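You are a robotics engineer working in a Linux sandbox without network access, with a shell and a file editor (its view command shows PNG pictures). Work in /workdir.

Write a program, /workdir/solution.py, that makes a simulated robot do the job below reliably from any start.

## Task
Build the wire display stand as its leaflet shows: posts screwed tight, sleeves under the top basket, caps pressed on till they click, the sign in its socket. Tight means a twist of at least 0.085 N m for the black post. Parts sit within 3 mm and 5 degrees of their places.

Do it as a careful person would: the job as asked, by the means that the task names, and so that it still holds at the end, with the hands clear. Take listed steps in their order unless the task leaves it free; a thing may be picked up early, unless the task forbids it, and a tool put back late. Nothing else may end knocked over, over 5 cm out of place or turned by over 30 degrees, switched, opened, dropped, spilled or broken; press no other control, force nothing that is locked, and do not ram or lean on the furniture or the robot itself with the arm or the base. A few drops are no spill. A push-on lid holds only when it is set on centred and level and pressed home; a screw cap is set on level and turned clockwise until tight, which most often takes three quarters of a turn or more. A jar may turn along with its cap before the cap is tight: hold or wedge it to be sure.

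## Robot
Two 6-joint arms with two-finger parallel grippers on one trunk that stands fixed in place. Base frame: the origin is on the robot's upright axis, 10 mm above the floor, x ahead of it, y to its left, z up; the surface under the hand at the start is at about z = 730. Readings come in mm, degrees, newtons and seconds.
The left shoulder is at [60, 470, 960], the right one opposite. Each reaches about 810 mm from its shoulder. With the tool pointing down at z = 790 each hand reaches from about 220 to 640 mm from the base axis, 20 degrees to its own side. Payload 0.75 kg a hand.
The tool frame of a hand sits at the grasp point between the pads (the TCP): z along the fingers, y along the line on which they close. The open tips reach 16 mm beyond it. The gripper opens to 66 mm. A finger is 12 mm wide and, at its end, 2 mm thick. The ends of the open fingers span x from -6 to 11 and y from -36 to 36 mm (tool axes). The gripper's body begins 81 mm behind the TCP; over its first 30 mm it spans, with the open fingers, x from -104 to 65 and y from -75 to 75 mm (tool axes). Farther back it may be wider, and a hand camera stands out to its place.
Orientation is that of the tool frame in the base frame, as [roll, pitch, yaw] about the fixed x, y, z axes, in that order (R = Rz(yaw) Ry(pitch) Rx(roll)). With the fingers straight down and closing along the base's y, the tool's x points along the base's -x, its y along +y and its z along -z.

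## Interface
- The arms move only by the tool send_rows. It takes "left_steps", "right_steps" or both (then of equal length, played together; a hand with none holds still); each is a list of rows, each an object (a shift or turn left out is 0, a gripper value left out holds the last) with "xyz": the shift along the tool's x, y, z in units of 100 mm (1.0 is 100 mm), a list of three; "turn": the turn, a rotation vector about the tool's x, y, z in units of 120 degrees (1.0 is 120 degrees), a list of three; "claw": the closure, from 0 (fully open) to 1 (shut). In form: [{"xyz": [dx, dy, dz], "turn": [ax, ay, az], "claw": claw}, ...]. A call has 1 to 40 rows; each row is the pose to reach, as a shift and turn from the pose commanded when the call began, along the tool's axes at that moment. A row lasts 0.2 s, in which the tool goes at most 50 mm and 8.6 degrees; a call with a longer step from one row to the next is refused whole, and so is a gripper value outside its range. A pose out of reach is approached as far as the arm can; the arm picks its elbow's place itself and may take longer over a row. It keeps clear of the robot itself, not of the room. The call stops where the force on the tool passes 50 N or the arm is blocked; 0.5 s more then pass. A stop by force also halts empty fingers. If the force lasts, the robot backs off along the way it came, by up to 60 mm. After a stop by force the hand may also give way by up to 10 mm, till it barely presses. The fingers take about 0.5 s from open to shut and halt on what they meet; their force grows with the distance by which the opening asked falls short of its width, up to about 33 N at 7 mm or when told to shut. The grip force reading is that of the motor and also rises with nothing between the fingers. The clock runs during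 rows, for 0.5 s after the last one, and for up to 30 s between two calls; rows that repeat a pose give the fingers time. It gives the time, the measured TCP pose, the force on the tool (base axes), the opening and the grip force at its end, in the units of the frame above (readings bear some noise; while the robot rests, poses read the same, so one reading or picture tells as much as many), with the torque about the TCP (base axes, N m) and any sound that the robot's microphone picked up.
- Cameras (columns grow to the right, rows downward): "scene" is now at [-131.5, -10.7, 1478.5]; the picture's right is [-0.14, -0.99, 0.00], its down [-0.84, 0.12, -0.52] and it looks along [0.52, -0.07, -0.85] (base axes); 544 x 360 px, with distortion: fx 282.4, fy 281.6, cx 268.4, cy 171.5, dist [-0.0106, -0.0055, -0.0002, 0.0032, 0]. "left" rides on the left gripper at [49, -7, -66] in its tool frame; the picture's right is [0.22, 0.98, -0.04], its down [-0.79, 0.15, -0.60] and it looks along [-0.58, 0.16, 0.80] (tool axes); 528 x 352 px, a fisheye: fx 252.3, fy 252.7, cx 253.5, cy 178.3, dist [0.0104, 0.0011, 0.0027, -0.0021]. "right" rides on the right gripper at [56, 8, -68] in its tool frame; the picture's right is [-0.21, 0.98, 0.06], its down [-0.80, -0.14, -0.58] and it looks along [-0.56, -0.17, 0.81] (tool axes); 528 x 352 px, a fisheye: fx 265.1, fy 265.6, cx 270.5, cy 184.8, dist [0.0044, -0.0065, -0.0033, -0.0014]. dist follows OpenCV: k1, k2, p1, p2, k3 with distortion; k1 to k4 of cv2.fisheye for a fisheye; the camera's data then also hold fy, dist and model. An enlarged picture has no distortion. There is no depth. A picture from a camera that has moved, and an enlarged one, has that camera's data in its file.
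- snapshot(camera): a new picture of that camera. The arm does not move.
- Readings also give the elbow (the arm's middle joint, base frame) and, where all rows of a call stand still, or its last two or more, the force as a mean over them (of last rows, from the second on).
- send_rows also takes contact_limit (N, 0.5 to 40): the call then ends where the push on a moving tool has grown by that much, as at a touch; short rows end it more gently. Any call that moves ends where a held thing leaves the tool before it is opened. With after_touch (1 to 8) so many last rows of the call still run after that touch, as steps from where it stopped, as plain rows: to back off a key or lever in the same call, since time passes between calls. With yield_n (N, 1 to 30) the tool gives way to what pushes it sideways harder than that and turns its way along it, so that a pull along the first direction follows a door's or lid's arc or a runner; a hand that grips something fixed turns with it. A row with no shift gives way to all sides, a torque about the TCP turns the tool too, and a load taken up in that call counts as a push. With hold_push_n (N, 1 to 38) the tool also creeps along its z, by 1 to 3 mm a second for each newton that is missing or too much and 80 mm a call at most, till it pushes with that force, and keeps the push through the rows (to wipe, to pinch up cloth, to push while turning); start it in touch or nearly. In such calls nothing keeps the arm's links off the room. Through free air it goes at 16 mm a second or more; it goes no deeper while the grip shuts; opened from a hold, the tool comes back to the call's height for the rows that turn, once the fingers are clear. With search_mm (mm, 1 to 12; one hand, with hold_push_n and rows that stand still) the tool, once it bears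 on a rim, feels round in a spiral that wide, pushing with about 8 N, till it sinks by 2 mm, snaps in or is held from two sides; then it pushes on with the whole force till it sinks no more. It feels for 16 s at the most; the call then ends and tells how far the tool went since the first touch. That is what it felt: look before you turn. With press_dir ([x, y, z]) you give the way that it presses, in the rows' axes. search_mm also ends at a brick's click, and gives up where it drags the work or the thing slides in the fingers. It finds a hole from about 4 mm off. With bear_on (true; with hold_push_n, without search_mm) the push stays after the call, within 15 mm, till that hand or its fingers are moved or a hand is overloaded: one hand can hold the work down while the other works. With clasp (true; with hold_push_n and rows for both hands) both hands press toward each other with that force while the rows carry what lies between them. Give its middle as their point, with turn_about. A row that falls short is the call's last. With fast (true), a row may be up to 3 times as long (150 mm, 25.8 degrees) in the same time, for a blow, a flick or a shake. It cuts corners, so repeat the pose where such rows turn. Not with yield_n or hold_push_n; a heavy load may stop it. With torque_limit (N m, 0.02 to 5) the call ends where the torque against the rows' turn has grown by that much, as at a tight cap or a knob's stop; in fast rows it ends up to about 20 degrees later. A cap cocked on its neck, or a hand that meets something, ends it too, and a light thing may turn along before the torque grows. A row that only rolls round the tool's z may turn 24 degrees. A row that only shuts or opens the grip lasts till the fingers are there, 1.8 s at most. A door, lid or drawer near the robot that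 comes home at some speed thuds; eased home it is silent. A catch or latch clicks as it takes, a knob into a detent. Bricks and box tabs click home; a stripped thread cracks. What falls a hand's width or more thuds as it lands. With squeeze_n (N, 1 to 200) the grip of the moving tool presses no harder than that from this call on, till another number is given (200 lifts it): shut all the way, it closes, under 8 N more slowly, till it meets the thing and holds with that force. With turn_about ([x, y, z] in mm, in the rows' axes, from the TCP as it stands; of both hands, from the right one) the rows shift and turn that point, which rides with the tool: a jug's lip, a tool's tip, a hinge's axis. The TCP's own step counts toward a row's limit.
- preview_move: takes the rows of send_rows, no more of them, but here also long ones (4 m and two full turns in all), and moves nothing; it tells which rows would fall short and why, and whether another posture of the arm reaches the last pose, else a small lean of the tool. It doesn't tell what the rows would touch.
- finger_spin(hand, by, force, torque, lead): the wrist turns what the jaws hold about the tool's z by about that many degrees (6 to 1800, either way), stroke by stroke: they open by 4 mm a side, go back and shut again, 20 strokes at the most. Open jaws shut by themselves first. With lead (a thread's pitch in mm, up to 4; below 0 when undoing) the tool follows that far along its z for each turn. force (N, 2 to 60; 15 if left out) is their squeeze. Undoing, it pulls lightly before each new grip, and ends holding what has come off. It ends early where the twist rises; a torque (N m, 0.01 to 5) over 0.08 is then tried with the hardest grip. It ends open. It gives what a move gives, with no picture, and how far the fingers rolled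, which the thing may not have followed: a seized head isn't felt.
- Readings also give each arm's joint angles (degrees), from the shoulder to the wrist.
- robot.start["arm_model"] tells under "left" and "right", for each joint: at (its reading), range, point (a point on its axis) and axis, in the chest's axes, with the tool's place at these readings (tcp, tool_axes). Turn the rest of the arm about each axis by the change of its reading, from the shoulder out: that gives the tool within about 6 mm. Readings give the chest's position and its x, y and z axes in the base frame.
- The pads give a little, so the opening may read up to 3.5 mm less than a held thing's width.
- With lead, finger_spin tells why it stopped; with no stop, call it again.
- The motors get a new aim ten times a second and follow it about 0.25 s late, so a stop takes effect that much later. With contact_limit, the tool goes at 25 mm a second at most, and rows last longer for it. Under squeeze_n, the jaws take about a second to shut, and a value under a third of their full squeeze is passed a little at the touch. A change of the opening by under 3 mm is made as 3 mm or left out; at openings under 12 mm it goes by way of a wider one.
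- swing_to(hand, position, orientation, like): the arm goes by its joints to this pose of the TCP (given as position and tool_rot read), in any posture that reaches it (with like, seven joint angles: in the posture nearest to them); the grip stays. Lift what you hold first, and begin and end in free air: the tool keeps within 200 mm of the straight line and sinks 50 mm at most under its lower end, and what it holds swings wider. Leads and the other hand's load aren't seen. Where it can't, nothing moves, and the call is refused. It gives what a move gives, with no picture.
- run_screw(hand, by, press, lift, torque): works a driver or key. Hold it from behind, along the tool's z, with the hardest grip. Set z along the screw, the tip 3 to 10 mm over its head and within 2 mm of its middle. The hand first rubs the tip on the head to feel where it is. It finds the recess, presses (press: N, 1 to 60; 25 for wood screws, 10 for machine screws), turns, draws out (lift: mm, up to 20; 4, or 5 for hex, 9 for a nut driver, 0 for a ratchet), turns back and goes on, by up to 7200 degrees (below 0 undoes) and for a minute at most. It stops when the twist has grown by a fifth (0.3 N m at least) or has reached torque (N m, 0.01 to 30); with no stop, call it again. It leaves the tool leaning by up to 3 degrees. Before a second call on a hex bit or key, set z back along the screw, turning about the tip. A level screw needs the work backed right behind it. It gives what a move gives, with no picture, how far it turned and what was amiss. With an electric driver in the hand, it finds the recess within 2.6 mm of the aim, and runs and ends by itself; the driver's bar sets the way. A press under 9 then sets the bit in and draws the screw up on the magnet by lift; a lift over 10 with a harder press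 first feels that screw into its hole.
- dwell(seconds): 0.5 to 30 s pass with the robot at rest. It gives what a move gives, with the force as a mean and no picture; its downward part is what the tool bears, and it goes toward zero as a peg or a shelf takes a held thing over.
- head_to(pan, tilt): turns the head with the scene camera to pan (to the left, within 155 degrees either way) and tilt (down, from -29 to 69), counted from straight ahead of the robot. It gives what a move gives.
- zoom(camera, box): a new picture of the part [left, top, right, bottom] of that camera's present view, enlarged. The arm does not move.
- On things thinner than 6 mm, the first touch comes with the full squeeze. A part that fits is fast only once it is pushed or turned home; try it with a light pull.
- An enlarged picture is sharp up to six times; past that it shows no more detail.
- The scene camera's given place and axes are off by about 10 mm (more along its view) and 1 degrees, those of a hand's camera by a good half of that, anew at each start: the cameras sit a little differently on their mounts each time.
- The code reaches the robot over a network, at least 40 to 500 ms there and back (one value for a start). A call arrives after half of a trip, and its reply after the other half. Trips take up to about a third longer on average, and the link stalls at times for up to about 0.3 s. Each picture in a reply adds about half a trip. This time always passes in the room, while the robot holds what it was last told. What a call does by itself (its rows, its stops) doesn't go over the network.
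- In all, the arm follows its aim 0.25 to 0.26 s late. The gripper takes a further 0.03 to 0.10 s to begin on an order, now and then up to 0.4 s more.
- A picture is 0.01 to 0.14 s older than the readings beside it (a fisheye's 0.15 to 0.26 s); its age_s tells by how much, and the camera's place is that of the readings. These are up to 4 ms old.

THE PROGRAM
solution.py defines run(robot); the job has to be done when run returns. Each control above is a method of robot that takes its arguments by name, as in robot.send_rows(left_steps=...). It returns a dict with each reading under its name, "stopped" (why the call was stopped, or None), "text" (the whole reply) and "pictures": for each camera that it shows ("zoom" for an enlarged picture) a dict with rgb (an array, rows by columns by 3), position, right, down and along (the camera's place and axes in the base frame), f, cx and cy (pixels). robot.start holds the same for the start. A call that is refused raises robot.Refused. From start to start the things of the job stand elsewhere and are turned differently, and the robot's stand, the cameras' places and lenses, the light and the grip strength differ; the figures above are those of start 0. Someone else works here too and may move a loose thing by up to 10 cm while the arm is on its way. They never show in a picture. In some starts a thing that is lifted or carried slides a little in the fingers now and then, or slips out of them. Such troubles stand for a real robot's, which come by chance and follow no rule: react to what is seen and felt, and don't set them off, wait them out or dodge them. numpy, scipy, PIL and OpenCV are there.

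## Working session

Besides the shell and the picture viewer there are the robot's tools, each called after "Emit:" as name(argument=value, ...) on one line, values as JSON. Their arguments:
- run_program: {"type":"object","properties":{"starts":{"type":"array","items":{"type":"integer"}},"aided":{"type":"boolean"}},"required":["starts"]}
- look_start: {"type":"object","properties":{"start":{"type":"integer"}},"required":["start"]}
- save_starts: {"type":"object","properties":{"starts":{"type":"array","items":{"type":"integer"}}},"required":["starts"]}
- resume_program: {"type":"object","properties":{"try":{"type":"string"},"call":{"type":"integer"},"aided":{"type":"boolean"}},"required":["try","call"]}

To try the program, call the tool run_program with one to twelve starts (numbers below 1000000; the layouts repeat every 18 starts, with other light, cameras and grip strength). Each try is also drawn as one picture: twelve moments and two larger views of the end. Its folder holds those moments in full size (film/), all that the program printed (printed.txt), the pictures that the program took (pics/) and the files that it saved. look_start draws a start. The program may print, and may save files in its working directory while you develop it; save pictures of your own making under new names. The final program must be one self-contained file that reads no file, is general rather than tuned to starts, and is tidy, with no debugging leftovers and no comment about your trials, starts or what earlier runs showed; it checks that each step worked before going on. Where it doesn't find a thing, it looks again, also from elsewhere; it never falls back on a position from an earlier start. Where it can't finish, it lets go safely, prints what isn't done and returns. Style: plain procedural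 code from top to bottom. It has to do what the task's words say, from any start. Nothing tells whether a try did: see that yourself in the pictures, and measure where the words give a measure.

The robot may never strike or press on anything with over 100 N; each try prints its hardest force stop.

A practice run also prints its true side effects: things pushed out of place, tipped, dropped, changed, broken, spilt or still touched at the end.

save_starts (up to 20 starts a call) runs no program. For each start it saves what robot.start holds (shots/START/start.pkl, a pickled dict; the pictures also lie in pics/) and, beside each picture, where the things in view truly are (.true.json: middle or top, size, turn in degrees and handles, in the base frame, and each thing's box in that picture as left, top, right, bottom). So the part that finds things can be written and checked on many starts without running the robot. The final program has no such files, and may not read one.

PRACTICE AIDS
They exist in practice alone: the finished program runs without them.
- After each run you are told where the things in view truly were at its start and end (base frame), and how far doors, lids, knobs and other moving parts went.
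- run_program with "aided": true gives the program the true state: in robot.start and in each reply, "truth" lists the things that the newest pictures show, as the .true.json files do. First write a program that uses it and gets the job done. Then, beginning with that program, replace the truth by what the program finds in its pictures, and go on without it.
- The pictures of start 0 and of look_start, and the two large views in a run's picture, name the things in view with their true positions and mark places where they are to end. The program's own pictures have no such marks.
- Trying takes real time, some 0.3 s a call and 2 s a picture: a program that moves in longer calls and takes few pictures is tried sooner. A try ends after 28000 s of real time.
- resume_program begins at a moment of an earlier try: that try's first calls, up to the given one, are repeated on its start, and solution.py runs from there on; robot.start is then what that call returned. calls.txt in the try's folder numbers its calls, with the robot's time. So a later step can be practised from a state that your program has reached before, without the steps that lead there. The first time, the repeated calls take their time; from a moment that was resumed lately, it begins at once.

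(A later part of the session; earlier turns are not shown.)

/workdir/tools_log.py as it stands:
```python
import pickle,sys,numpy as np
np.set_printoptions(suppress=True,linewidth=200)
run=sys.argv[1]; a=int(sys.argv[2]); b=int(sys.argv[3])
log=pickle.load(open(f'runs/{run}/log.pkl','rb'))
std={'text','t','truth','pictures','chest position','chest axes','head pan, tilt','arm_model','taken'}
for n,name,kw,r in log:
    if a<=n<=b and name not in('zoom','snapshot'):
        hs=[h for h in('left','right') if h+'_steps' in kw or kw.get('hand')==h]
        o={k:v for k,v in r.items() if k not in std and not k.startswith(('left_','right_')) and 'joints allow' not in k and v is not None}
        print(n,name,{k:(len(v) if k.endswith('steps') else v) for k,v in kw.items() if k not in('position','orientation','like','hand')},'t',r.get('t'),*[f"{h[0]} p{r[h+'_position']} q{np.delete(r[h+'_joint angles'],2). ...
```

```bash
cd /workdir; cat src/shapes.py src/space.py src/world.py; cat tmp/off.py tmp/ov.py
```

```text
# ---------------------------------------------------------------- the kit's shapes, at full size

WANTED = {"sign": 1, "post": 4, "sleeve": 4, "cap": 4}
ROUND = ("post", "sleeve", "cap")
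CORNERS = np.array([[110.0, 60.0, 0.0], [-110.0, 60.0, 0.0], [-110.0, -60.0, 0.0], [110.0, -60.0, 0.0]])
SHELF_HEIGHT = 17.7
WIRE_PITCH = 18.5
STUD_FOOT = 58.0
STUD_TOP = 67.0
POST_LENGTH = 150.0
RING_TOP = 98.0
FLANGE = 3.1
SLEEVE_TOP = 26.0
CAP_TOP = 16.0
TONGUE = 10.0
PLATE_FOOT = 26.0
BAND_FOOT = 57.6
SIGN_TOP = 76.0
SOCKET = np.array([0.0, 67.6, 23.6])


def rod(start, end, radius, end_radius=None):
    return [*start, *end, radius, radius if end_radius is None else end_radius]


def lathe(profile, places=(ORIGIN,)):
    """Upright rods from (bottom, top, bottom radius, top radius) rows."""
    return [rod((x, y, z0), (x, y, z1), r0, r1) for x, y, _ in places for z0, z1, r0, r1 in profile]


def wire_shelf(z):
    rods = [rod((x, -60, z + 4.3), (x, 60, z + 4.3), 1.2) for x in WIRE_PITCH * np.arange(-4, 5)]
    heights = (z + 1.95, z + 21.7)
    xs, ys = np.linspace(-96.6, 96.6, 9), np.linspace(-46.6, 46.6, 5)
    for s in (1, -1):
        for h in heights:
            rods += [rod((-97, 60 * s, h), (97, 60 * s, h), 1.8), rod((110 * s, -47, h), (110 * s, 47, h), 1.8)]
        rods.append(rod((-110, 30 * s, z + 1.8), (110, 30 * s, z + 1.8), 1.8))
        rods += [rod((xs[k], 60 * s, heights[k % 2]), (xs[k + 1], 60 * s, heights[1 - k % 2]), 1.3) for k in range(8)]
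        rods += [rod((110 * s, ys[k], heights[k % 2]), (110 * s, ys[k + 1], heights[1 - k % 2]), 1.3) for k in range(4)]
    return rods


SHAPES = {
    "base": lathe([(0, 4.4, 11, 11), (4.4, 16.8, 7.6, 7.6), (16.8, 41.6, 13.4, 13.4), (41.6, STUD_FOOT, 7.8, 7.8)], CORNERS)
    + wire_shelf(SHELF_HEIGHT),
    "basket": lathe([(0, 24.1, 14, 14)], CORNERS) + wire_shelf(0.0),
    "post": lathe([(0, RING_TOP - 1.4, 7.94, 7.94), (RING_TOP - 1.4, RING_TOP, 10.18, 10.18),
                   (RING_TOP, POST_LENGTH - 0.9, 7.94, 7.94), (POST_LENGTH - 0.9, POST_LENGTH, 7.94, 6.94)]),
    "sleeve": lathe([(0, FLANGE, 13.9, 13.9), (FLANGE, SLEEVE_TOP, 11, 10.14)]),
    "cap": lathe([(0, 12.9, 10.8, 10.8), (12.9, CAP_TOP, 10.8, 8)]),
}


def circle(radius, z):
    return rot_z(np.arange(0, 361, 15.0)) @ [radius, 0, z]


def box_edges(low, high):
    """The twelve edges of a box, each with the ways that the faces on both sides of it look."""
    middle, half = np.add(low, high) / 2, np.subtract(high, low) / 2
    return [(middle + half * (one * first + other * second + np.outer((-1, 1), along)), one * first, other * second)
            for along, first, second in (np.roll(np.eye(3), k, axis=0) for k in range(3)) for one, other in grid((-1, 1), (-1, 1))]


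PLATE = box_edges((-50, -1.9, PLATE_FOOT), (50, 1.9, SIGN_TOP))
BAND = [(grid((-49.6, 49.6), (2 * side,), (BAND_FOOT, SIGN_TOP - 0.4))[[0, 1, 3, 2, 0]], [0, side, 0], ORIGIN) for side in (1, -1)]

# Lines of points that show where just one of the two faces beside them looks toward the camera.
LINES = {"post": [(circle(6.94, POST_LENGTH), UP, ORIGIN)],
         "sleeve": [(circle(8.42, SLEEVE_TOP), UP, ORIGIN), (circle(8.42, 0), -UP, ORIGIN)],
         "cap": [(circle(8, CAP_TOP), UP, ORIGIN), (circle(8.2, 0), -UP, ORIGIN)],
         "plate": PLATE + BAND, "ridge": [(grid((-50, 50), (-2.7, 2.7), (SIGN_TOP,)), UP, ORIGIN)],
         "sign": PLATE + BAND + box_edges((-TONGUE, -1.9, 0), (TONGUE, 1.9, PLATE_FOOT))}
# Points that are red, and the way that their face looks.
PAINT = {"cap": [(circle(5, 16), UP)],
         "sign": [(grid(np.linspace(-47, 47, 20), (2 * side,), (59.3, 73.7)), [0, side, 0]) for side in (1, -1)]}


def rods_of(job, kind):
    return np.array(SHAPES.get(kind, [])).reshape(-1, 8) * job["scale"]


def shape_of(job, kind):
    return rods_of(job, kind), [(line * job["scale"], np.array(faces)) for line, *faces in LINES.get(kind, [])]


def things_of(job, *kinds):
    return [thing for thing in job["things"] if thing["kind"] in kinds]


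def in_state(things, *states):
    return [thing for thing in things if thing["state"] in states]


def points_along(rods, spacing):
    """Points on the rods' axes, with the radius there and the length that each stands for."""
    points = []
    for one in rods:
        span = length(one[3:6] - one[:3])
        count = int(np.ceil(span / spacing))
        points += [[*(one[:3] + t * (one[3:6] - one[:3])), one[6], span / count] for t in (np.arange(count) + 0.5) / count]
    return np.array(points)


def outer_points(job, thing):
    """The corners of a box round a thing."""
    balls = thing_balls(job, thing["kind"])
    return apply(thing["pose"], grid(*zip((balls[:, :3] - balls[:, 3:]).min(0), (balls[:, :3] + balls[:, 3:]).max(0))))


# ---------------------------------------------------------------- keeping clear of things

# Balls (x, y, z, radius) that cover one finger, from its pad outward, and the rest of the hand.
FINGER_BALLS = np.array([[0, 1, 13, 3], [5, 1, 13, 3], [-1, 2.5, 6, 4], [6, 2.5, 6, 4], [-3, 4, -2, 5], [8, 4, -2, 5],
                         [-5, 6, -12, 6.5], [9, 6, -12, 6.5], [-8, 10, -25, 9], [10, 10, -25, 9],
                         [-11, 16, -42, 13], [12, 16, -42, 13], [-13, 20, -62, 18], [13, 20, -62, 18]])
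HAND_BALLS = np.vstack([grid((-6, 6), (-61, -44, -27, 27, 44, 61), (-89,), (16,)), grid((-15, 15), (-12, 12), (-96,), (22,)),
                        [[-88, -8, -115, 32], [-88, 8, -115, 32], [-50, 0, -135, 25], [42, 0, -110, 16],
                         [0, 0, -125, 40], [0, 0, -160, 38], [0, 0, -200, 38]]])


def prism(centre, yaw, half, rounding, bottom, top):
    """An upright obstacle whose ground plan is a rectangle, widened all round by the rounding."""
    return [centre[0], centre[1], np.cos(np.radians(yaw)), np.sin(np.radians(yaw)), *half, rounding, bottom, top]


def ball_gaps(balls, prisms):
    """Distance of each ball from the nearest prism."""
    x, y, z, radius = np.moveaxis(balls, -1, 0).astype(np.float32)
    gap = np.full(x.shape, 1000.0, np.float32)
    for cx, cy, c, s, half_x, half_y, rounding, bottom, top in np.float32(prisms):
        along = np.maximum(np.abs(c * (x - cx) + s * (y - cy)) - half_x, 0)
        across = np.maximum(np.abs(c * (y - cy) - s * (x - cx)) - half_y, 0)
        beside = np.maximum(np.sqrt(along ** 2 + across ** 2) - rounding, 0)
        beyond = np.maximum(np.maximum(bottom - z, z - top), 0)
        gap = np.minimum(gap, np.sqrt(beside ** 2 + beyond ** 2))
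    return gap - radius


def placed_balls(frame, balls):
    centres = apply(frame, balls[:, :3])
    return np.concatenate([centres, np.broadcast_to(balls[:, 3:], centres.shape[:-1] + (1,))], -1)


def hand_balls(job, hand, opening=None):
    """Balls that cover a hand, in the tool's frame: as it is now with its load, or empty at a given opening."""
    arm = job[hand]
    finger = FINGER_BALLS + [0, (arm["width"] if opening is None else opening) / 2, 0, 0]
    camera = np.append(apply(arm["mount"], [0, 0, -9.0]), 15.0)
    balls = [finger, finger * [1, -1, 1, 1], HAND_BALLS, [camera, (camera + [42, 0, -110, 11]) / 2]]
    if opening is None and arm["load"]:
        balls.append(placed_balls(arm["load"]["held"], thing_balls(job, arm["load"]["kind"])))
    return np.vstack(balls)


def arm_balls(hand, q, balls):
    tool, points, _ = chain(hand, q)
    share = np.linspace(0.15, 1.0, 7)[:, None]
    fore = points[..., 3:4, :] * (1 - share) + points[..., 2:3, :] * share
    return np.concatenate([placed_balls(tool, balls), np.insert(fore, 3, 38.0, axis=-1)], -2)


def clearance(job, hand, q, balls, prisms):
    """Least distance of an arm at joint angles q from the prisms."""
    return ball_gaps(arm_balls(hand, q, balls), prisms).min(-1)


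def gap_to_other_arm(job, hand, q, balls):
    mine = arm_balls(hand, q, balls).astype(np.float32)
    gap = np.full(mine.shape[:-1], 1000.0)
    for ball in arm_balls(OTHER[hand], true_joints(job, OTHER[hand]), hand_balls(job, OTHER[hand])):
        gap = np.minimum(gap, length(mine[..., :3] - ball[:3]) - ball[3])
    return (gap - mine[..., 3]).min(-1) - 10.0


def free_room(job, hand, q, balls, prisms):
    return np.minimum(clearance(job, hand, q, balls, prisms), gap_to_other_arm(job, hand, q, balls))


def route(job, hand, goal):
    """Joint angles to pass, one after the other, on a clear way to the goal."""
    start, balls, prisms = true_joints(job, hand), hand_balls(job, hand), obstacles(job)
    travel = np.array([9.0, 9.0, 7.0, 3.0, 4.5, 2.5])
    ends = np.array([start, goal])
    at_ends = free_room(job, hand, ends, balls, prisms)
    chance = np.random.default_rng(0)

    def is_clear(first, last, margin):
        qs = np.linspace(first, last, 3 + int(length((last - first) * travel) / 12))
        heights = forward(hand, qs)[:, 2, 3]
        needed = np.min(at_ends - 1.0 + length((qs[:, None] - ends) * travel) / 12, axis=1)
        too_heavy = last[1] < first[1] - 1 and burden(job, hand, qs[-len(qs) // 2:])[:, 1].max() > SHOULDER_STRENGTH
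        return (heights.min() > min(heights[0], heights[-1]) - 30 and not too_heavy
                and np.all(free_room(job, hand, qs, balls, prisms) >= np.minimum(needed, margin)))

    for count, margin in ((0, 20.0), (150, 20.0), (500, 12.0), (1200, 6.0)):
        spread = np.array([12, 12, 15, 25, 25, 30]) * chance.uniform(0.2, 2.0, (count, 1))
        nodes = start + (goal - start) * np.clip(chance.uniform(-0.3, 1.3, (count, 1)), 0, 1)
        nodes += spread * (chance.normal(size=(count, 6)) - [0, 1, 0.3, 0, 0, 0])
        nodes = np.clip(nodes, JOINT_LOW, JOINT_HIGH)
        nodes = np.vstack([ends, nodes[(free_room(job, hand, nodes, balls, prisms) > margin + 8)
                                       & (np.abs(nodes[:, 4]) > 10)]])
        cost = length((nodes[:, None] - nodes) * travel) + 120.0
        passed = set()
        for _ in range(count + 1):
            before = dijkstra(cost, indices=1, return_predecessors=True)[1]
            if before[0] < 0:
                break
            path = [0]
            while path[-1] != 1:
                a, b = path[-1], before[path[-1]]
                if (a, b) not in passed and not is_clear(nodes[a], nodes[b], margin):
                    cost[a, b] = cost[b, a] = 0.0
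                    break
                passed.add((a, b))
                path.append(b)
            else:
                return nodes[path[1:]]
    raise Trouble("the %s arm finds no clear way" % hand)


def thing_balls(job, kind):
    """Balls that cover a thing, in its own frame."""
    if kind in ("base", "basket"):
        balls = grid(np.linspace(-110, 110, 9), np.linspace(-60, 60, 5), (12,), (14,))
        if kind == "base":
            balls = np.vstack([balls + [0, 0, SHELF_HEIGHT, 0], grid((-110, 110), (-60, 60), (11, 57), (11,))])
    elif kind == "sign":
        balls = np.vstack([grid(np.linspace(-42, 42, 6), (0,), (38, 53, 68), (8,)), grid((-5, 5), (0,), (6, 18), (6,))])
    else:
        balls = {"post": grid((0,), (0,), np.linspace(9, 141, 11), (9.5,)), "cap": np.array([[0, 0, 8, 12.0]]),
                 "sleeve": np.array([[0, 0, 9, 15.0], [0, 0, 17, 12.0]])}[kind]
    return balls * job["scale"]


def box_in(frame, centre, half, rounding, bottom, top):
    """A prism given in an upright frame."""
    return prism(apply(frame, [*centre[:2], 0]), yaw_of(frame), half, rounding, frame[2, 3] + bottom, frame[2, 3] + top)


# Front and left side from the table's corner, bottom and top: the side table's slab and frame, and what stands on it.
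SIDE_TABLE = ((-50, -10, 130, 162), (-20, -40, -700, 162), (180, -40, 0, 210), (180, -80, 0, 700), (70, -260, 0, 300),
              (40, 130, 490, 700))


def room_prisms(job):
    """The table, the robot's bench, the leaflet, and the higher table with its lamp beyond the table's right edge."""
    corner = shift(UP * job["table"]) @ job["corner"]
    return [prism((600, 0), 0, (2000, 2000), 0, 0, job["table"]),
            prism((-100, 0), 0, (310, 2000), 0, 0, 840),
            prism((1290, 0), 0, (500, 2000), 0, 0, job["table"] + 300),
            *(box_in(corner, (front + 500, left - 500), (500, 500), 0, bottom, top) for front, left, bottom, top in SIDE_TABLE)]


def thing_prisms(job, kind, frame):
    if tilt_of(frame) > 20:
        return [prism(ball, 0, (0, 0), ball[3], ball[2] - ball[3], ball[2] + ball[3])
                for ball in placed_balls(frame, thing_balls(job, kind))]
    boxes = {"base": [(0, 0, 112, 62, 0, SHELF_HEIGHT, SHELF_HEIGHT + 24)] + [(x, y, 0, 0, 13, 0, STUD_TOP) for x, y, _ in CORNERS],
             "basket": [(0, 0, 112, 62, 0, 0, 24), (0, 66, 14, 6, 0, 0, 26)] + [(x, y, 0, 0, 14, 0, 24) for x, y, _ in CORNERS],
             "sign": [(0, 0, 50, 2, 0, PLATE_FOOT, SIGN_TOP), (0, 0, TONGUE, 2, 0, 0, PLATE_FOOT)],
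             "post": [(0, 0, 0, 0, 10, 0, POST_LENGTH)], "sleeve": [(0, 0, 0, 0, 13, 0, 26)], "cap": [(0, 0, 0, 0, 11, 0, 16)]}
    return [box_in(frame, box[:2], box[2:4], *box[4:]) for box in np.array(boxes[kind]) * job["scale"]]


def fixture_prisms(fixture):
    return [box_in(fixture["pose"] @ frame, (0, 0), half, 0, -BOARD_TOP, top) for frame, half, top in fixture["boxes"]]


def obstacles(job, ignore=()):
    """All that stands in the arms' way. Till the table has been surveyed, the arms keep high above it."""
    prisms = room_prisms(job) + [prism((740, 0), 0, (500, 2000), 0, 0, job["table"] + 165)] * (not job["surveyed"])
    for thing in job["fixtures"] + job["things"]:
        if thing["state"] not in ("held", "lost") and not any(thing is other for other in ignore):
            prisms += fixture_prisms(thing) if "boxes" in thing else thing_prisms(job, thing["kind"], thing["pose"])
    return prisms
import os; os.environ['OMP_NUM_THREADS']='1'
import sys,pickle,zlib,glob,time,json
sys.path.insert(0,'/workdir')
import devtools, lib
from lib import *
from PIL import Image
np.set_printoptions(suppress=True,linewidth=200,precision=2,legacy='1.25')
lib.note=lambda job,*a: print(*['%.2f'%w if isinstance(w,(float,np.floating)) else w for w in a]) if job.get('verbose',1) else None
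def load_job(run,mark=None,views=True):
    d=glob.glob(f'/workdir/runs/{run}')[0]
    ex=pickle.load(open(d+'/extra.pkl','rb'))
    n,blob=ex['marks'][mark or list(ex['marks'])[-1]]
    job=pickle.loads(zlib.decompress(blob)); job['views']=[]; job['n']=n
    for h in HANDS: job[h]['lens']['rgb']=np.zeros(job[h]['lens']['shape'],np.uint8)
    log,files=devtools.load(run)
    job['log']=log; job['ex']=ex
    def pic(k):
        p=dict(ex['pics'][k]); p.setdefault('other arm',np.zeros((0,4))); p['rgb']=devtools.rgb(files[k]); return locate_camera(job,p)
    job['pic']=pic
    if views: job['views']=[pic(k) for k,p in ex['pics'].items() if p.get('model')=='fisheye' and k<=n]
    return job
def truths(job,upto=None):
    out=[]
    for n,name,kw,r in job['log']:
        if upto and n>upto: break
        for t in r.get('truth') or []:
            if 'centre' in t and not any(o['name']==t['name'] and np.allclose(o['centre'],t['centre'],atol=3) for o in out): out.append(t)
    return out
def save(ims,cols=3,name='/workdir/tmp/s.png',w=None):
    ims=[np.dstack([i]*3) if i.ndim==2 else i for i in ims]
    ims=[np.clip(i*255,0,255).astype(np.uint8) if i.dtype!=np.uint8 else i for i in ims]
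    if w: ims=[cv2.resize(i,(w,int(i.shape[0]*w/i.shape[1])),interpolation=cv2.INTER_AREA) for i in ims]
    h=max(i.shape[0] for i in ims); w=max(i.shape[1] for i in ims)
    W=np.zeros((h*((len(ims)+cols-1)//cols),w*cols,3),np.uint8)
    for j,i in enumerate(ims): W[j//cols*h:,j%cols*w:][:i.shape[0],:i.shape[1]]=i
    Image.fromarray(W).save(name)
def overlay(p,last=None):
    im=p['rgb'].copy()
    for px,good,sw in p.get('dbg',[])[-(last or 99):]:
        for q,g in zip(px,good): cv2.circle(im,(int(q[0]*8),int(q[1]*8)),8,(0,255,0) if g else (255,0,255),-1,shift=3)
    cv2.putText(im,'%d %s'%(p['n'],p['hand'][0]),(4,20),0,0.7,(255,255,0),2)
    return im
NAMES={'base':'stand base','basket':'top basket','sign':'price sign','post':'black post','sleeve':'tapered sleeve','cap':'post cap'}
def check(job,T):
    o={}
    for t in job['things']:
        c=np.array([u['centre'][:2] for u in T if u['name']==NAMES[t['kind']]]); d=t['pose'][:2,3]-c; o.setdefault(t['kind'],[]).append(d[np.argmin(length(d))])
    return ' '.join('%s%s'%(k,np.round(length(np.array(v))).astype(int)) for k,v in o.items())
def draw_plan(job,k=0.55,extra=()):
    W,H=int(1200*k),int(540*k); im=np.full((H,W,3),255,np.uint8)
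    px=lambda p:(int((660-p[1])*k),int((790-p[0])*k))
    for sy in (470,-470): cv2.circle(im,px((60,sy)),int(568*k),(0,200,0),1)
    cv2.polylines(im,[np.array([px(apply(job['corner'],p)) for p in ([600,0,0],[0,0,0],[0,1200,0])])],False,(0,0,255),1)
    def dp(p,col):
        cx,cy,c,s,hx,hy,r,b,t=p
        if hx==0: cv2.circle(im,px((cx,cy)),int(r*k),col,-1)
        else: cv2.polylines(im,[np.array([px((cx+c*hx*a-s*hy*b,cy+s*hx*a+c*hy*b)) for a,b in ((1,1),(1,-1),(-1,-1),(-1,1))])],True,col,1)
    for p in [q for f in job['fixtures'] for q in fixture_prisms(f)]: dp(p,(220,140,0))
    for t in job['things']:
        for p in thing_prisms(job,t['kind'],t['pose']): dp(p,{'cap':(255,0,0),'sleeve':(150,150,150),'sign':(255,0,0),'basket':(200,0,200)}.get(t['kind'],(0,0,0)))
    for kind,fr,col in extra:
        for p in thing_prisms(job,kind,fr): dp(p,col)
    cv2.rectangle(im,(0,0),(W-1,H-1),(0,0,0),1)
    return im
"""ov.py cols w RUN:id,id ... -> overlays"""
from off import *
ims=[]
for a in sys.argv[3:]:
    run,ids=a.split(':'); run=os.path.basename(glob.glob('/workdir/runs/%s*'%run)[0]) if '_' not in run else run
    ex=pickle.load(open('/workdir/runs/%s/extra.pkl'%run,'rb')); log,files=devtools.load(run)
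    ids=[k for k in ex['pics'] if int(ids.split('-')[0])<=k<=int(ids.split('-')[1])] if '-' in ids else ids.split(',')
    for k in ids:
        raw=str(k).endswith('r'); k=int(str(k).rstrip('r'))
        p=dict(ex['pics'][k],rgb=devtools.rgb(files[k]))
        if raw: p['dbg']=[]
        ims.append(overlay(p))
save(ims,int(sys.argv[1]),w=int(sys.argv[2]))
```

```bash
cd /workdir; python tools_log.py 042_start72 318 332 | cut -c1-220; python tools_log.py 042_start72 385 396 | cut -c1-220;  python tools_log.py 042_start85 195 214 | cut -c1-220
```

```text
318 swing_to {} t 416.0 r p[509.4,-104.8,830.7] q[40.2,35.5,90.1,-9.6,20.4,-109.8] F[-4.8,-4.4,2.3] M[-0.15,0.1,0.02] w15.8 g0.1 {}
319 swing_to {} t 417.7 r p[604.2,-5.1,831.6] q[42.3,62.0,41.0,-11.1,36.5,-118.8] F[-9.8,-9.5,1.9] M[0.02,0.07,-0.03] w15.8 g0.1 {}
320 dwell {'seconds': 0.5} t 418.8 {}
322 send_rows {'right_steps': 7} t 421.1 r p[606.1,-3.4,799.7] q[42.3,65.6,40.1,-11.9,33.5,-117.7] F[-9.7,-9.1,3.5] M[-0.1,0.2,-0.06] w15.8 g0.1 {}
323 dwell {'seconds': 0.5} t 422.2 {}
325 send_rows {'right_steps': 1} t 423.2 r p[604.4,-3.3,796.7] q[42.4,65.6,40.5,-12.1,33.4,-117.6] F[4.0,2.6,-1.0] M[0.09,-0.05,-0.01] w15.8 g0.1 {}
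326 send_rows {'right_steps': 7} t 425.2 r p[607.5,1.2,784.8] q[42.5,67.8,39.1,-12.4,30.9,-117.2] F[-16.7,-14.2,12.1] M[-0.02,-0.09,0.0] w15.8 g0.8 {}
327 send_rows {'right_steps': 3} t 426.4 r p[607.5,0.7,784.9] q[42.3,67.8,39.1,-11.7,31.0,-117.6] F[-5.5,-4.6,10.7] M[0.09,-0.26,0.07] w14.8 g0.1 {}
328 send_rows {'right_steps': 3} t 427.5 r p[607.4,0.6,784.7] q[42.4,67.6,39.6,-12.5,30.5,-117.0] F[7.5,7.3,11.8] M[-0.12,0.05,-0.04] w14.5 g0.1 {}
329 send_rows {'right_steps': 3} t 428.7 r p[607.6,0.9,784.8] q[42.5,67.9,38.9,-12.6,31.2,-116.9] F[-6.4,-6.5,14.0] M[-0.05,-0.15,0.06] w15.0 g0.0 {}
330 send_rows {'right_steps': 3} t 429.9 r p[607.5,0.5,784.8] q[42.5,67.9,38.9,-12.8,31.4,-116.9] F[4.1,4.1,13.2] M[-0.01,-0.22,0.0] w14.5 g0.0 {}
331 send_rows {'right_steps': 3} t 431.0 r p[607.5,0.7,784.7] q[42.5,67.7,39.3,-12.6,30.8,-117.4] F[3.6,4.6,16.0] M[-0.17,0.08,-0.06] w14.8 g0.0 {}
332 send_rows {'right_steps': 6} t 432.8 r p[603.7,-2.3,797.6] q[42.5,65.4,40.8,-11.8,33.0,-118.3] F[12.6,12.1,-5.6] M[0.09,-0.17,0.0] w15.8 g0.0 {}
385 dwell {'seconds': 0.5} t 503.9 {}
387 send_rows {'right_steps': 7} t 506.2 r p[606.9,-2.8,799.0] q[42.3,65.8,39.9,-11.8,33.1,-117.4] F[-1.3,-2.7,3.4] M[-0.06,0.18,-0.07] w15.8 g0.1 {}
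388 dwell {'seconds': 0.5} t 507.3 {}
390 send_rows {'right_steps': 1} t 508.4 r p[602.6,-4.5,791.1] q[42.4,65.7,41.2,-11.9,32.9,-117.3] F[7.5,7.6,-2.0] M[-0.08,0.0,-0.04] w15.8 g0.1 {}
391 send_rows {'right_steps': 6} t 510.2 r p[601.8,-3.7,767.5] q[42.4,68.8,39.6,-11.6,31.8,-117.4] F[-8.8,-9.3,4.1] M[-0.09,0.19,-0.01] w15.8 g0.0 {}
392 send_rows {'right_steps': 1} t 510.9 r p[604.5,-3.2,772.3] q[42.3,68.8,38.6,-11.3,32.3,-118.0] F[-2.0,-1.9,-0.9] M[-0.07,0.02,-0.02] w15.8 g0.3 {}
393 send_rows {'right_steps': 1} t 511.7 r p[603.9,-3.1,770.0] q[42.3,69.0,38.7,-11.1,32.2,-118.5] F[-2.5,-2.3,2.8] M[-0.14,0.03,-0.01] w15.8 g0.0 {}
394 send_rows {'right_steps': 1, 'squeeze_n': 200} t 512.7 r p[604.9,-4.9,768.9] q[42.2,69.1,38.6,-11.7,32.3,-118.9] F[-6.6,-6.0,5.1] M[-0.51,0.01,-0.07] w9.5 g32.9 {}
395 send_rows {'right_steps': 1, 'squeeze_n': 200} t 514.0 r p[604.9,-5.1,768.8] q[42.2,69.1,38.6,-11.9,32.4,-118.7] F[-1.7,-2.2,-0.1] M[0.1,-0.01,-0.01] w21.2 g0.1 {}
396 send_rows {'right_steps': 5} t 515.6 r p[605.4,-4.9,791.3] q[42.2,66.8,38.8,-11.4,34.7,-119.5] F[9.6,9.1,-5.8] M[0.09,-0.16,0.03] w21.2 g0.0 {}
195 send_rows {'left_steps': 7} t 249.7 l p[615.0,235.3,779.9] q[28.3,68.7,29.4,-16.6,81.8,30.2] F[-10.1,5.6,3.6] M[-0.03,0.24,0.06] w15.4 g0.1 {}
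196 send_rows {'left_steps': 1} t 250.5 l p[617.1,235.1,781.2] q[28.2,68.8,28.9,-16.6,81.6,30.2] F[-7.1,3.9,-2.1] M[-0.05,-0.24,-0.09] w15.4 g0.1 {}
197 send_rows {'left_steps': 1} t 251.3 l p[614.9,234.3,781.4] q[28.4,68.8,28.9,-16.6,82.1,30.3] F[-5.7,4.4,-0.8] M[-0.17,-0.14,-0.03] w15.4 g0.0 {}
198 send_rows {'left_steps': 1, 'squeeze_n': 200} t 252.3 l p[614.3,234.1,781.8] q[28.4,68.6,29.2,-16.4,82.1,30.6] F[8.8,-5.2,1.3] M[-0.25,0.22,0.16] w5.2 g32.9 {}
199 send_rows {'left_steps': 40} t 261.0 l p[429.7,291.1,782.8] q[32.9,28.3,108.8,-22.1,42.4,43.4] F[7.7,-5.5,-8.1] M[-0.27,-0.07,0.49] w10.6 g32.7 {}
200 send_rows {'left_steps': 2} t 262.0 l p[422.5,299.5,782.9] q[32.4,27.0,111.4,-22.5,41.2,43.3] F[8.0,-5.2,-6.3] M[-0.17,-0.04,0.52] w10.3 g33.5 {}
201 send_rows {'left_steps': 1} t 262.8 l p[422.6,300.3,782.7] q[32.3,26.9,111.5,-22.5,41.1,43.1] F[-0.9,0.4,-1.5] M[-0.67,-0.24,0.49] w10.2 g33.0 {}
202 send_rows {'left_steps': 1} t 263.6 l p[423.3,300.7,783.3] q[32.4,27.1,111.2,-22.8,41.7,43.3] F[-2.9,2.2,-0.1] M[-0.9,-0.01,0.6] w10.2 g33.4 {}
203 send_rows {'left_steps': 1} t 264.5 l p[422.6,300.9,782.9] q[32.4,27.1,111.3,-22.9,41.6,44.5] F[7.9,-6.0,-0.6] M[-0.12,0.16,0.28] w10.0 g33.2 {}
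204 send_rows {'left_steps': 1, 'squeeze_n': 200} t 265.5 l p[421.3,302.3,782.5] q[32.5,27.1,111.5,-23.1,41.9,43.6] F[3.6,-2.0,-1.0] M[-0.21,-0.14,0.02] w16.0 g0.0 {}
205 send_rows {'left_steps': 11} t 268.3 l p[421.0,304.2,842.7] q[32.5,19.2,109.8,-20.4,51.3,39.4] F[-0.1,-0.2,-3.9] M[-0.13,-0.2,-0.11] w16.0 g0.1 {}
206 send_rows {'left_steps': 1, 'squeeze_n': 200} t 269.3 l p[421.1,304.4,843.5] q[32.5,19.2,109.6,-20.3,51.5,39.4] F[1.0,0.4,-4.5] M[-0.1,-0.18,-0.13] w65.8 g0.0 {}
207 swing_to {} t 270.9 l p[314.2,171.4,893.5] q[61.3,13.1,109.6,-27.8,58.9,95.6] F[0.8,-1.5,-3.9] M[-0.24,0.06,-0.06] w65.8 g0.1 {}
208 dwell {'seconds': 0.5} t 272.0 {}
211 send_rows {'left_steps': 1, 'squeeze_n': 200} t 273.8 l p[314.3,171.6,893.5] q[61.3,13.1,109.6,-27.8,58.9,95.6] F[0.4,-0.2,-5.1] M[-0.24,0.07,-0.05] w65.8 g0.1 {}
212 swing_to {} t 274.8 l p[339.9,169.7,926.3] q[58.0,13.2,102.2,-25.6,65.2,90.8] F[0.1,0.6,-5.2] M[-0.14,-0.06,-0.13] w65.8 g0.0 {}
213 dwell {'seconds': 0.5} t 275.9 {}
```

```bash
cd /workdir/tmp; python ov.py 3 520 042_start72:324,389,389r 042_start85:209,214,253
```

```text
(no output)
```

View /workdir/tmp/s.png

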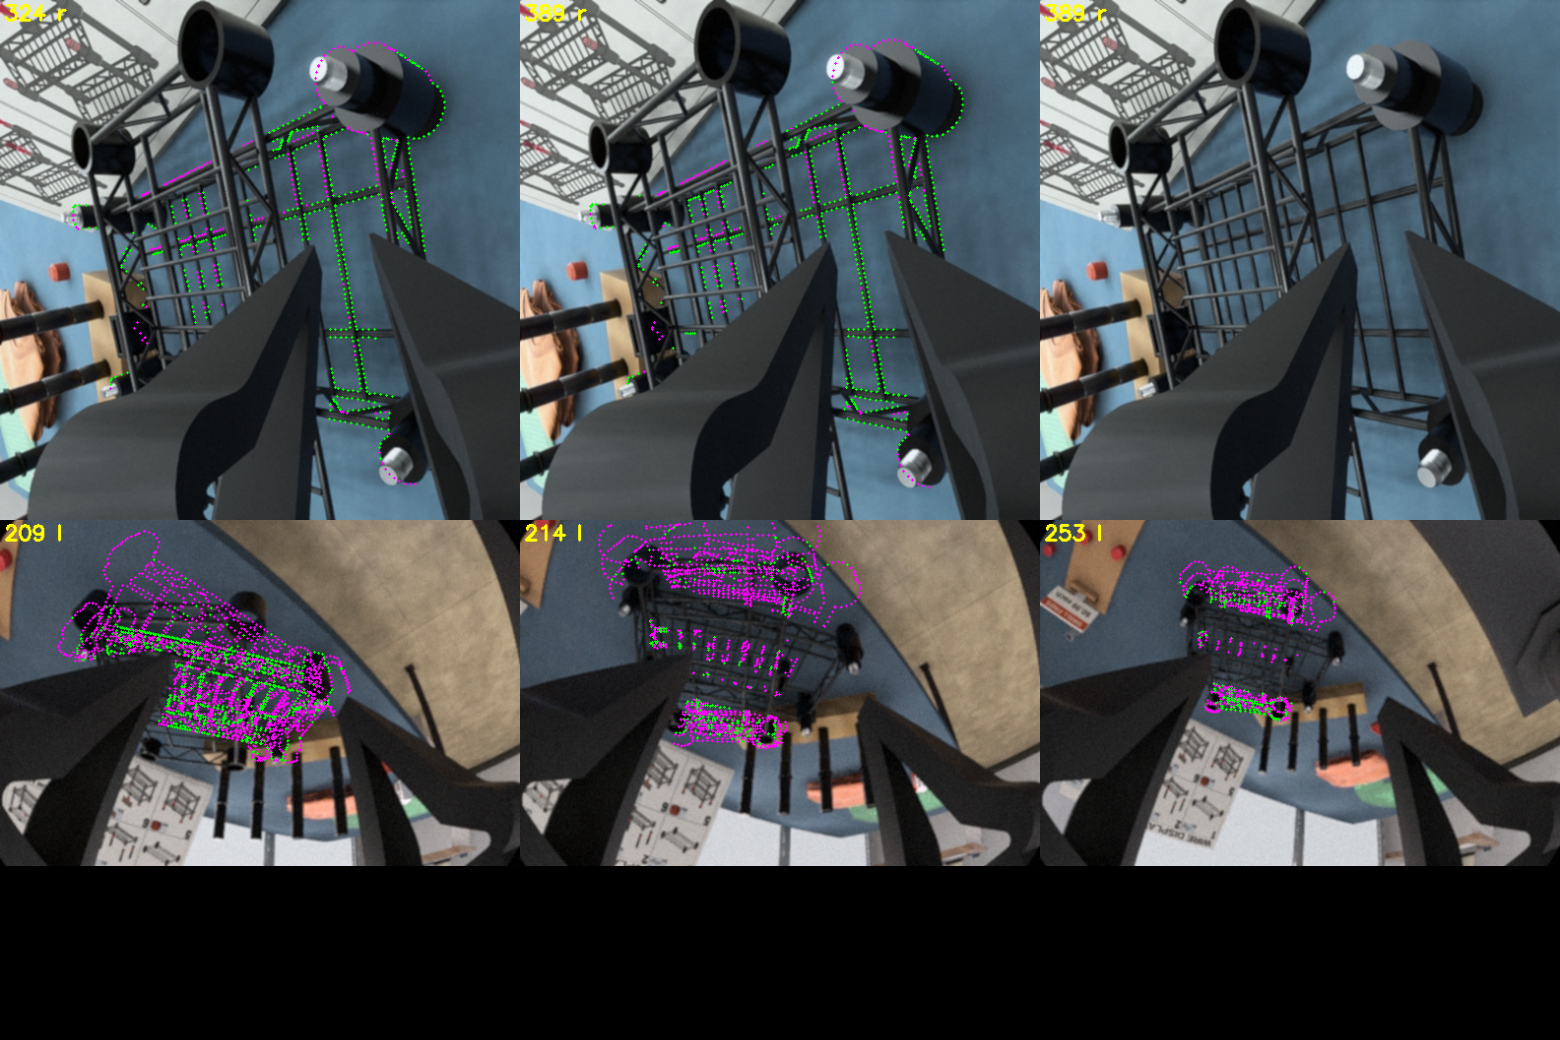

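```bash
cd /workdir; for s in 86; do echo == $s; grep -v '  fit' runs/042_start$s/notes.txt | cut -c1-190 | grep -v 'close in\| grip ' | head -70; done
```

```text
== 86
5 shelves [(0.85, 541), (0.9, 676)]
50 cal left 10 19 [0.24 1.54 0.09 1.14 0.66 1.36] [-0.01  0.31  0.52  1.41  2.5   3.6 ]
100 cal right 10 18 [0.06 0.15 0.06 0.3  0.37 0.4 ] [-0.16 -0.27  0.46  2.2  -0.38  1.81]
100 MARK cal
137 found sign [0.31, 0.19, 0.15, 0.1] [0.88 0.   0.   0.  ]
137 found post [0.77, 0.69, 0.59, 0.59] [0.72 0.62 0.62 0.61]
137 found sleeve [0.76, 0.71, 0.68, 0.63, 0.35, 0.32] [0.76 0.79 0.85 0.82 0.55 0.  ]
137 found cap [0.94, 0.94, 0.93, 0.93] [0.88 0.87 0.85 0.75]
137 socket [0.85 0.08]
137 MARK survey
140 leaflet 140
140 MARK place
164 MARK park
184 board [-41.94  -2.2   -0.  ] [-41.15  -2.03   0.  ]
184 move cap [ 676.98 -109.53  746.37]
227 board [41.15  2.03  0.  ] [39.34  2.53 -0.  ]
227 MARK uncover
227 move sleeve [342.36 -92.06 746.79]
273 dragged left 5.10
279 shelf base 0.76 [ 7.7  -2.1   3.75 -0.93 -0.06  2.45]
284 shelf basket 0.81 [ 5.    2.35  1.55  0.07 -0.25  6.3 ]
285 slid [-5.93 -1.68 -0.09  0.11 -0.15 -2.35] [-4.68 -2.54 -2.26 -0.19  0.15 -6.37]
322 dragged right 3.80
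331 shelf base 0.79 [ 0.55 -1.04 -0.33 -0.09  0.35 -0.25]
336 shelf basket 0.84 [ 2.89 -1.78  1.19 -0.25 -0.11 -0.09]
337 slid [-0.79  2.17 -0.77  0.12 -0.12  0.35] [-2.72  1.66 -1.55  0.13  0.22  0.  ]
337 MARK base
337 lay out cap 1 inf inf
337 MARK layout
337 fetch post 0 left 2.57 36.00
347 MARK has-post0
368 probe post 0 [0.73 0.14 4.82] [ 3.06  0.68 -0.65] [-8.2 10.1  2.7]
379 probe post 1 [0.91 0.01 2.1 ] [ 0.71  0.79 -4.85] [-5.3  8.3  1.2]
382 seen [ 1.07  0.34 -4.58] [-0.42  0.02 -0.25]
387 placed post [0.09 3.85 0.54]
387 MARK on-post0
401 stroke 0 [ 0.49 -0.49 -1.78] True 131.88 [0.01] [-0.57  1.17 -6.69]
408 TROUBLE fit_part > screw_in <run_path>.Trouble: the post is not between the fingers
419 shelf base 0.68 [ 1.32  0.08 -0.32 -0.14  0.21 -0.1 ]
424 shelf basket 0.71 [-0.08  1.09 -0.56 -0.25  0.04  0.09]
436 identify post [0.22] [461.03 -80.91 804.71] 2.01
486 found sign [0.36, 0.13, 0.12] [0.88 0.74 0.   0.08]
486 found post [0.68, 0.67, 0.58, 0.26, 0.47, 0.3, 0.28, 0.24, 0.21] [0.74 0.73 0.71 0.73 0.7  0.65 0.52 0.39 0.03 0.28 0.3  0.43]
486 found sleeve [0.95, 0.9, 0.9, 0.87, 0.86, 0.86, 0.85, 0.82] [0.82 0.83 0.76 0.81 0.61 0.   0.   0.   0.63 0.   0.   0.79]
486 found cap [0.97, 0.94, 0.92, 0.84] [0.9  0.28 0.88 0.82 0.84 0.95 0.87 0.28]
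486 fixture moved (array([ 60., 228.]), 120) [-1.5 10.5  0.   0.   0.   0. ]
486 fixture moved (array([ 55.7 , 110.76]), 4.0) [ 8.57 -0.85  0.    0.    0.    0.84]
494 identify post [0.29] [439.88   4.   740.89] 1.50
494 found sign [0.36, 0.13, 0.12] [0.88 0.74 0.   0.08]
494 found post [0.68, 0.67, 0.58, 0.26, 0.47, 0.3, 0.28, 0.24, 0.21] [0.74 0.73 0.71 0.73 0.7  0.65 0.52 0.39 0.03 0.28 0.3  0.43]
494 found sleeve [0.95, 0.9, 0.9, 0.87, 0.86, 0.86, 0.85, 0.82] [0.83 0.82 0.81 0.76 0.61 0.   0.   0.   0.63 0.   0.   0.79]
494 found cap [0.97, 0.94, 0.92, 0.84] [0.9  0.88 0.82 0.28 0.84 0.95 0.87 0.28]
503 identify post [0.5  0.35] [333.01 -61.86 763.4 ] 92.97
503 fetch post 0 left inf 152.88
503 TROUBLE fit_part > fetch > relay <run_path>.Trouble: no hand can move the post as it has to
510 shelf base 0.74 [-0.23 -0.48 -0.19 -0.15  0.08  0.03]
515 shelf basket 0.76 [ 0.9   0.5  -0.54  0.2  -0.14 -0.02]
525 identify post [0.48 0.54] [485.34 -71.46 766.81] 90.68
525 fetch post 0 left inf 149.80
525 TROUBLE fit_part > fetch > relay <run_path>.Trouble: no hand can move the post as it has to
531 shelf base 0.72 [ 0.25  0.25 -0.35 -0.08  0.23 -0.05]
536 shelf basket 0.77 [ 0.24 -0.14 -1.56  0.05  0.05 -0.02]
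547 identify post [0.29 0.34] [336.88 -65.64 768.18] 90.40
603 found sign [0.32, 0.13] [0.88 0.76 0.  ]
603 found post [0.73, 0.49, 0.43, 0.36, 0.25, 0.23, 0.21, 0.19] [0.64 0.65 0.73 0.65 0.61 0.73 0.33 0.33 0.22 0.37 0.46]
603 found sleeve [0.87, 0.84, 0.83, 0.8, 0.79, 0.78, 0.63, 0.36] [0.84 0.85 0.84 0.78 0.   0.67 0.72 0.   0.75 0.62 0.13 0.  ]
603 found cap [0.97, 0.94, 0.93, 0.91] [0.78 0.87 0.82 0.74 0.82 0.94 0.76 0.86]
603 fixture moved (array([ 60., 228.]), 120) [  3.  -10.5   0.    0.    0.    0. ]
610 identify post [0.13 0.12] [587.5  581.67 759.24] 92.20
610 found sign [0.32, 0.13] [0.88 0.76 0.  ]
```

```bash
cd /workdir; grep -v '  fit' runs/042_start73/notes.txt | cut -c1-170 | grep 'TROUBLE\|MARK [^ho]\|slid\|dragged\|identify\|found\|shelf\|stop\|pressed\|screwed'  | head -70; grep -v '  fit' runs/042_start73/notes.txt | cut -c1-170 | grep -A30 'fetch sign' | head -50
```

```text
99 MARK cal
136 found sign [0.69, 0.18, 0.1] [0.92 0.   0.09]
136 found post [0.74, 0.67, 0.66, 0.58] [0.61 0.64 0.66 0.53]
136 found sleeve [0.87, 0.81, 0.71, 0.67] [0.83 0.81 0.96 0.99]
136 found cap [0.97, 0.97, 0.96, 0.91] [0.89 0.86 0.78 0.74]
136 MARK survey
139 MARK place
165 MARK park
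165 MARK uncover
210 dragged left 5.20
216 shelf base 0.72 [14.52 -1.59  1.98 -0.22 -0.37  3.08]
221 shelf basket 0.85 [-5.13  0.17  0.32  0.13 -0.22  6.33]
222 slid [-13.79  -0.16  -0.38   0.07  -0.06  -3.34] [ 5.33 -0.35 -0.89 -0.29  0.13 -6.4 ]
260 dragged right 3.50
269 shelf base 0.69 [ 1.3   0.22  1.87  0.17 -0.18 -0.49]
274 shelf basket 0.80 [ 1.12 -1.17  0.09 -0.44 -0.08 -0.09]
275 slid [-4.71  2.75 -0.85  0.05  0.03  1.16] [-0.95  0.85 -0.77  0.2   0.01  0.02]
275 MARK base
301 MARK layout
394 stop stopped in row 5 (right hand): the torque grew by the amount asked; the commanded pose is now the measured one
406 stop stopped in row 3 (right hand): the torque grew by the amount asked; the commanded pose is now the measured one
414 screwed [0.32 0.13 0.05]
414 MARK post0
494 stop stopped in row 3 (right hand): the torque grew by the amount asked; the commanded pose is now the measured one
502 screwed [0.13 0.42 0.11]
502 MARK post3
596 stop stopped in row 3 (left hand): the torque grew by the amount asked; the commanded pose is now the measured one
607 stop stopped in row 4 (left hand): the torque grew by the amount asked; the commanded pose is now the measured one
614 screwed [0.35 0.35 0.05]
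614 MARK post1
701 stop stopped in row 3 (left hand): the torque grew by the amount asked; the commanded pose is now the measured one
712 stop stopped in row 3 (left hand): the torque grew by the amount asked; the commanded pose is now the measured one
719 screwed [0.22 0.45 0.11]
719 MARK post2
768 MARK sleeve0
779 TROUBLE fit_part > fetch > take > take_hold > close_in <run_path>.Trouble: the sleeve is not where it was
786 shelf base 0.64 [ 0.71 -0.94  0.2  -0.4  -0.07  0.05]
791 shelf basket 0.76 [-0.08  0.85 -0.87 -0.24 -0.07  0.1 ]
803 identify sleeve [ 0.1   0.11  0.08  0.06  0.07 -0.   -0.    0.13  0.07  0.13  0.07  0.16  0.05  0.07] [ 432.24 -230.35  756.7 ] 91.14
856 found sign [0.79, 0.23, 0.11, 0.11] [0.88 0.89 0.   0.04 0.  ]
856 found sleeve [0.92, 0.76, 0.68, 0.63, 0.5, 0.45, 0.44, 0.4] [0.83 0.76 0.63 0.61 0.96 0.   0.09 0.   0.   0.  ]
856 found cap [0.98, 0.97, 0.97, 0.94] [0.89 0.82 0.73 0.73 0.81 0.89 0.74 0.74]
867 identify sleeve [0.9  0.49 0.14 0.24 0.24 0.24 0.18 0.06 0.21 0.2  0.19 0.19 0.18 0.12] [ 412.06 -230.55  734.67] 1.62
907 MARK sleeve3
970 MARK sleeve1
1011 MARK sleeve2
1069 MARK basket0
1131 pressed [ 1.1  -1.73  0.21]
1131 MARK cap0
1224 pressed [ 1.27 -1.09  0.21]
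1224 MARK cap3
1225 TROUBLE fit_part > fetch > take > take_hold > close_in > come_above > travel > route <run_path>.Trouble: the right arm finds no clear way
1232 shelf base 0.70 [ 0.35  1.02 -0.32  0.34 -0.1   0.07]
1243 identify cap [0.96 0.68 0.32 0.31 0.29 0.24 0.3  0.3  0.38 0.35 0.29 0.29 0.44 0.36] [ 515.45 -203.6   738.39] 0.17
1260 refused it found no way there; nothing moved
1320 pressed [ 0.64 -0.47  0.2 ]
1320 MARK cap1
1443 pressed [0.87 0.42 0.19]
1443 MARK cap2
1487 refused it found no way there; nothing moved
1520 TROUBLE fit_part > insert > see <run_path>.Trouble: the sign or the stand is not to be seen where it should be
1529 shelf base 0.69 [ 0.77 -0.44 -1.21  0.09 -0.13 -0.02]
1537 identify sign [0.02] [478.18  33.6  894.76] 6.45
1594 found sign [0.13, 0.12] [0.07 0.27]
1606 identify sign [0.02] [536.1   -4.   739.96] 2.58
1606 found sign [0.13, 0.12] [0.07 0.27]
1668 found sign [] []
1668 found sign [] []
1719 found sign [] []
1719 found sign [] []
1450 fetch sign 0 right 16.40 9.23
1459 close in sign [-0.29  1.07 -0.52]
1460 grip right sign 2.80 [-0.82  0.    0.69]
1461 MARK has-sign0
1478 close in sign [ 0.41 -0.58 -0.67]
1479 grip left sign 2.80 [-0.49  0.    0.47]
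1487 refused it found no way there; nothing moved
1511 probe sign 0 [ 0.12 -0.37  3.68] [-0.26  0.21 -5.41] [-4.7  3.   0.7]
1514 seen [-0.39  0.37 -5.2 ] [0.98 0.04 0.69]
1515 down [-0.57  0.14 -1.31] [0.7 0.4 2. ]
1516 heard: thud, thud
1520 TROUBLE fit_part > insert > see <run_path>.Trouble: the sign or the stand is not to be seen where it should be
1529 shelf base 0.69 [ 0.77 -0.44 -1.21  0.09 -0.13 -0.02]
1537 identify sign [0.02] [478.18  33.6  894.76] 6.45
1594 found sign [0.13, 0.12] [0.07 0.27]
1606 identify sign [0.02] [536.1   -4.   739.96] 2.58
1606 found sign [0.13, 0.12] [0.07 0.27]
1668 found sign [] []
1668 found sign [] []
1719 found sign [] []
1719 fixture moved (array([ 34.13, 120.27]), 33.0) [-8.71 -3.8   0.    0.    0.   -0.66]
1719 found sign [] []
1719 TROUBLE recover > search_table <run_path>.Trouble: the sign is nowhere to be seen
1725 shelf base 0.75 [ 0.96 -0.57 -0.93  0.18 -0.6   0.14]
1785 found sign [0.17] [0.22]
1795 identify sign [0.02] [409.41 -77.34 744.93] 3.58
1795 found sign [0.17] [0.22]
1852 found sign [0.12, 0.1] [0.17 0.19]
1861 identify sign [0.02] [530.18  28.81 727.51] 10.16
1861 found sign [0.12, 0.1] [0.17 0.19]
1871 identify sign [0.02] [ 379.8  -113.05  736.49] 1.64
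```

```bash
cd /workdir; grep '  fit' runs/042_start73/notes.txt | awk '$1>1470 && $1<1522' | cut -c1-150; python tools_log.py 042_start73 1509 1519 | cut -c1-200; cd tmp; python ov.py 4 400 042_start73:1500-1520
```

```text
1474   fit 1474 sign 0.98 87 [-0.26 -0.39 -0.25] [ 1.1  -0.45  0.38]
1477   fit 1477 sign 0.89 116 [-0.07  0.07  0.01] [-0.2   0.16  0.18]
1485   fit 1485 sign 0.87 238 [-0.14  3.12  0.44] [-3.6  -0.01  4.02]
1497   fit 1496 sign 0.99 352 [ 9.03 -2.29 -0.11] [ 2.15 11.34  2.66]
1497   fit 1496 basket 0.86 325 [-0.02  0.01 -0.02] [-0.35  0.36  0.78]
1497   fit 1497 sign 0.79 103 [ 0.16 -3.15 -1.13] [ 4.81 -1.39  2.2 ]
1497   fit 1497 basket 0.73 568 [-0.11  0.17  0.14] [ 0.48 -0.76 -0.31]
1501   fit 1500 sign 1.00 320 [0.11 0.17 0.04] [-0.27  0.16 -0.13]
1501   fit 1500 basket 0.77 456 [ 0.18 -0.07 -0.3 ] [-0.68  1.15  1.6 ]
1501   fit 1501 sign 0.72 129 [-5.25 -1.19  0.84] [ 2.45 -9.96  0.4 ]
1501   fit 1501 basket 0.75 608 [-0.24  0.24 -0.44] [0.02 0.92 1.32]
1505   fit 1504 sign 1.00 339 [ 0.06 -0.2   0.02] [ 0.24  0.19 -1.06]
1505   fit 1504 basket 0.86 554 [-0.3   0.21 -0.65] [-1.29  2.16  3.21]
1505   fit 1505 sign 0.53 137 [-0.4  -1.06 -0.15] [-0.9  -2.03 -1.81]
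1505   fit 1505 basket 0.76 612 [-0.47  0.26 -0.44] [-0.06  1.26  1.65]
1514   fit 1513 sign 1.00 339 [ 0.02 -0.03  0.01] [ 0.04  0.09 -0.49]
1514   fit 1513 basket 0.88 610 [-0.09  0.03 -0.12] [-0.25  0.59  1.07]
1514   fit 1514 sign 0.53 160 [-0.47 -0.68  0.4 ] [ 0.69 -3.04 -1.6 ]
1514   fit 1514 basket 0.78 610 [-0.24  0.17 -0.04] [ 0.66 -0.2  -0.15]
1520   fit 1519 sign 0.34 68 [ 0.35  0.15 -1.68] [ 0.21 -0.12 -0.5 ]
1520   fit 1519 basket 0.87 462 [-0.17  0.07 -0.18] [-0.54  0.69  0.69]
1520   fit 1520 sign 0.00 134 [ 0.5  -0.83 -1.3 ] [-0.45  0.69  1.83]
1520   fit 1520 basket 0.71 542 [-0.16  0.17 -0.09] [ 0.42 -0.35  0.03]
1509 send_rows {'left_steps': 1} t 2083.6 l p[498.0,82.9,988.3] q[26.7,30.2,77.9,62.4,57.5,80.1] F[-2.8,0.6,-2.6] M[-0.09,-0.09,0.17] w2.8 g32.9 {}
1510 send_rows {'left_steps': 1} t 2084.4 l p[498.0,82.9,988.3] q[26.7,30.2,77.9,62.4,57.5,80.1] F[-3.2,1.1,-2.8] M[-0.05,-0.08,0.19] w2.8 g33.1 {}
1511 send_rows {'left_steps': 4} t 2085.8 l p[499.2,82.7,979.2] q[26.7,31.1,78.0,62.4,57.1,79.7] F[-4.7,3.0,0.7] M[-0.04,-0.06,0.07] w2.8 g32.9 {}
1512 dwell {'seconds': 0.5} t 2086.9 {}
1515 send_rows {'left_steps': 6} t 2089.8 l p[500.6,84.0,965.3] q[26.3,32.3,79.4,65.1,56.5,75.8] F[0.7,0.4,2.0] M[0.06,0.04,-0.14] w2.8 g33.5 {}
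1516 send_rows {'left_steps': 1, 'squeeze_n': 200} t 2090.8 l p[500.5,84.6,962.4] q[26.2,32.5,79.4,65.0,56.5,75.7] F[-2.4,0.2,2.2] M[0.08,-0.1,0.08] w21.8 g0.0 {'heard': 'thud, thud'}
1517 send_rows {'left_steps': 10} t 2093.4 l p[498.0,83.4,1019.8] q[26.3,29.1,73.9,60.5,61.5,84.6] F[1.8,-0.3,-4.4] M[-0.07,-0.09,0.23] w21.8 g0.0 {}
1518 dwell {'seconds': 0.5} t 2094.5 {}
```

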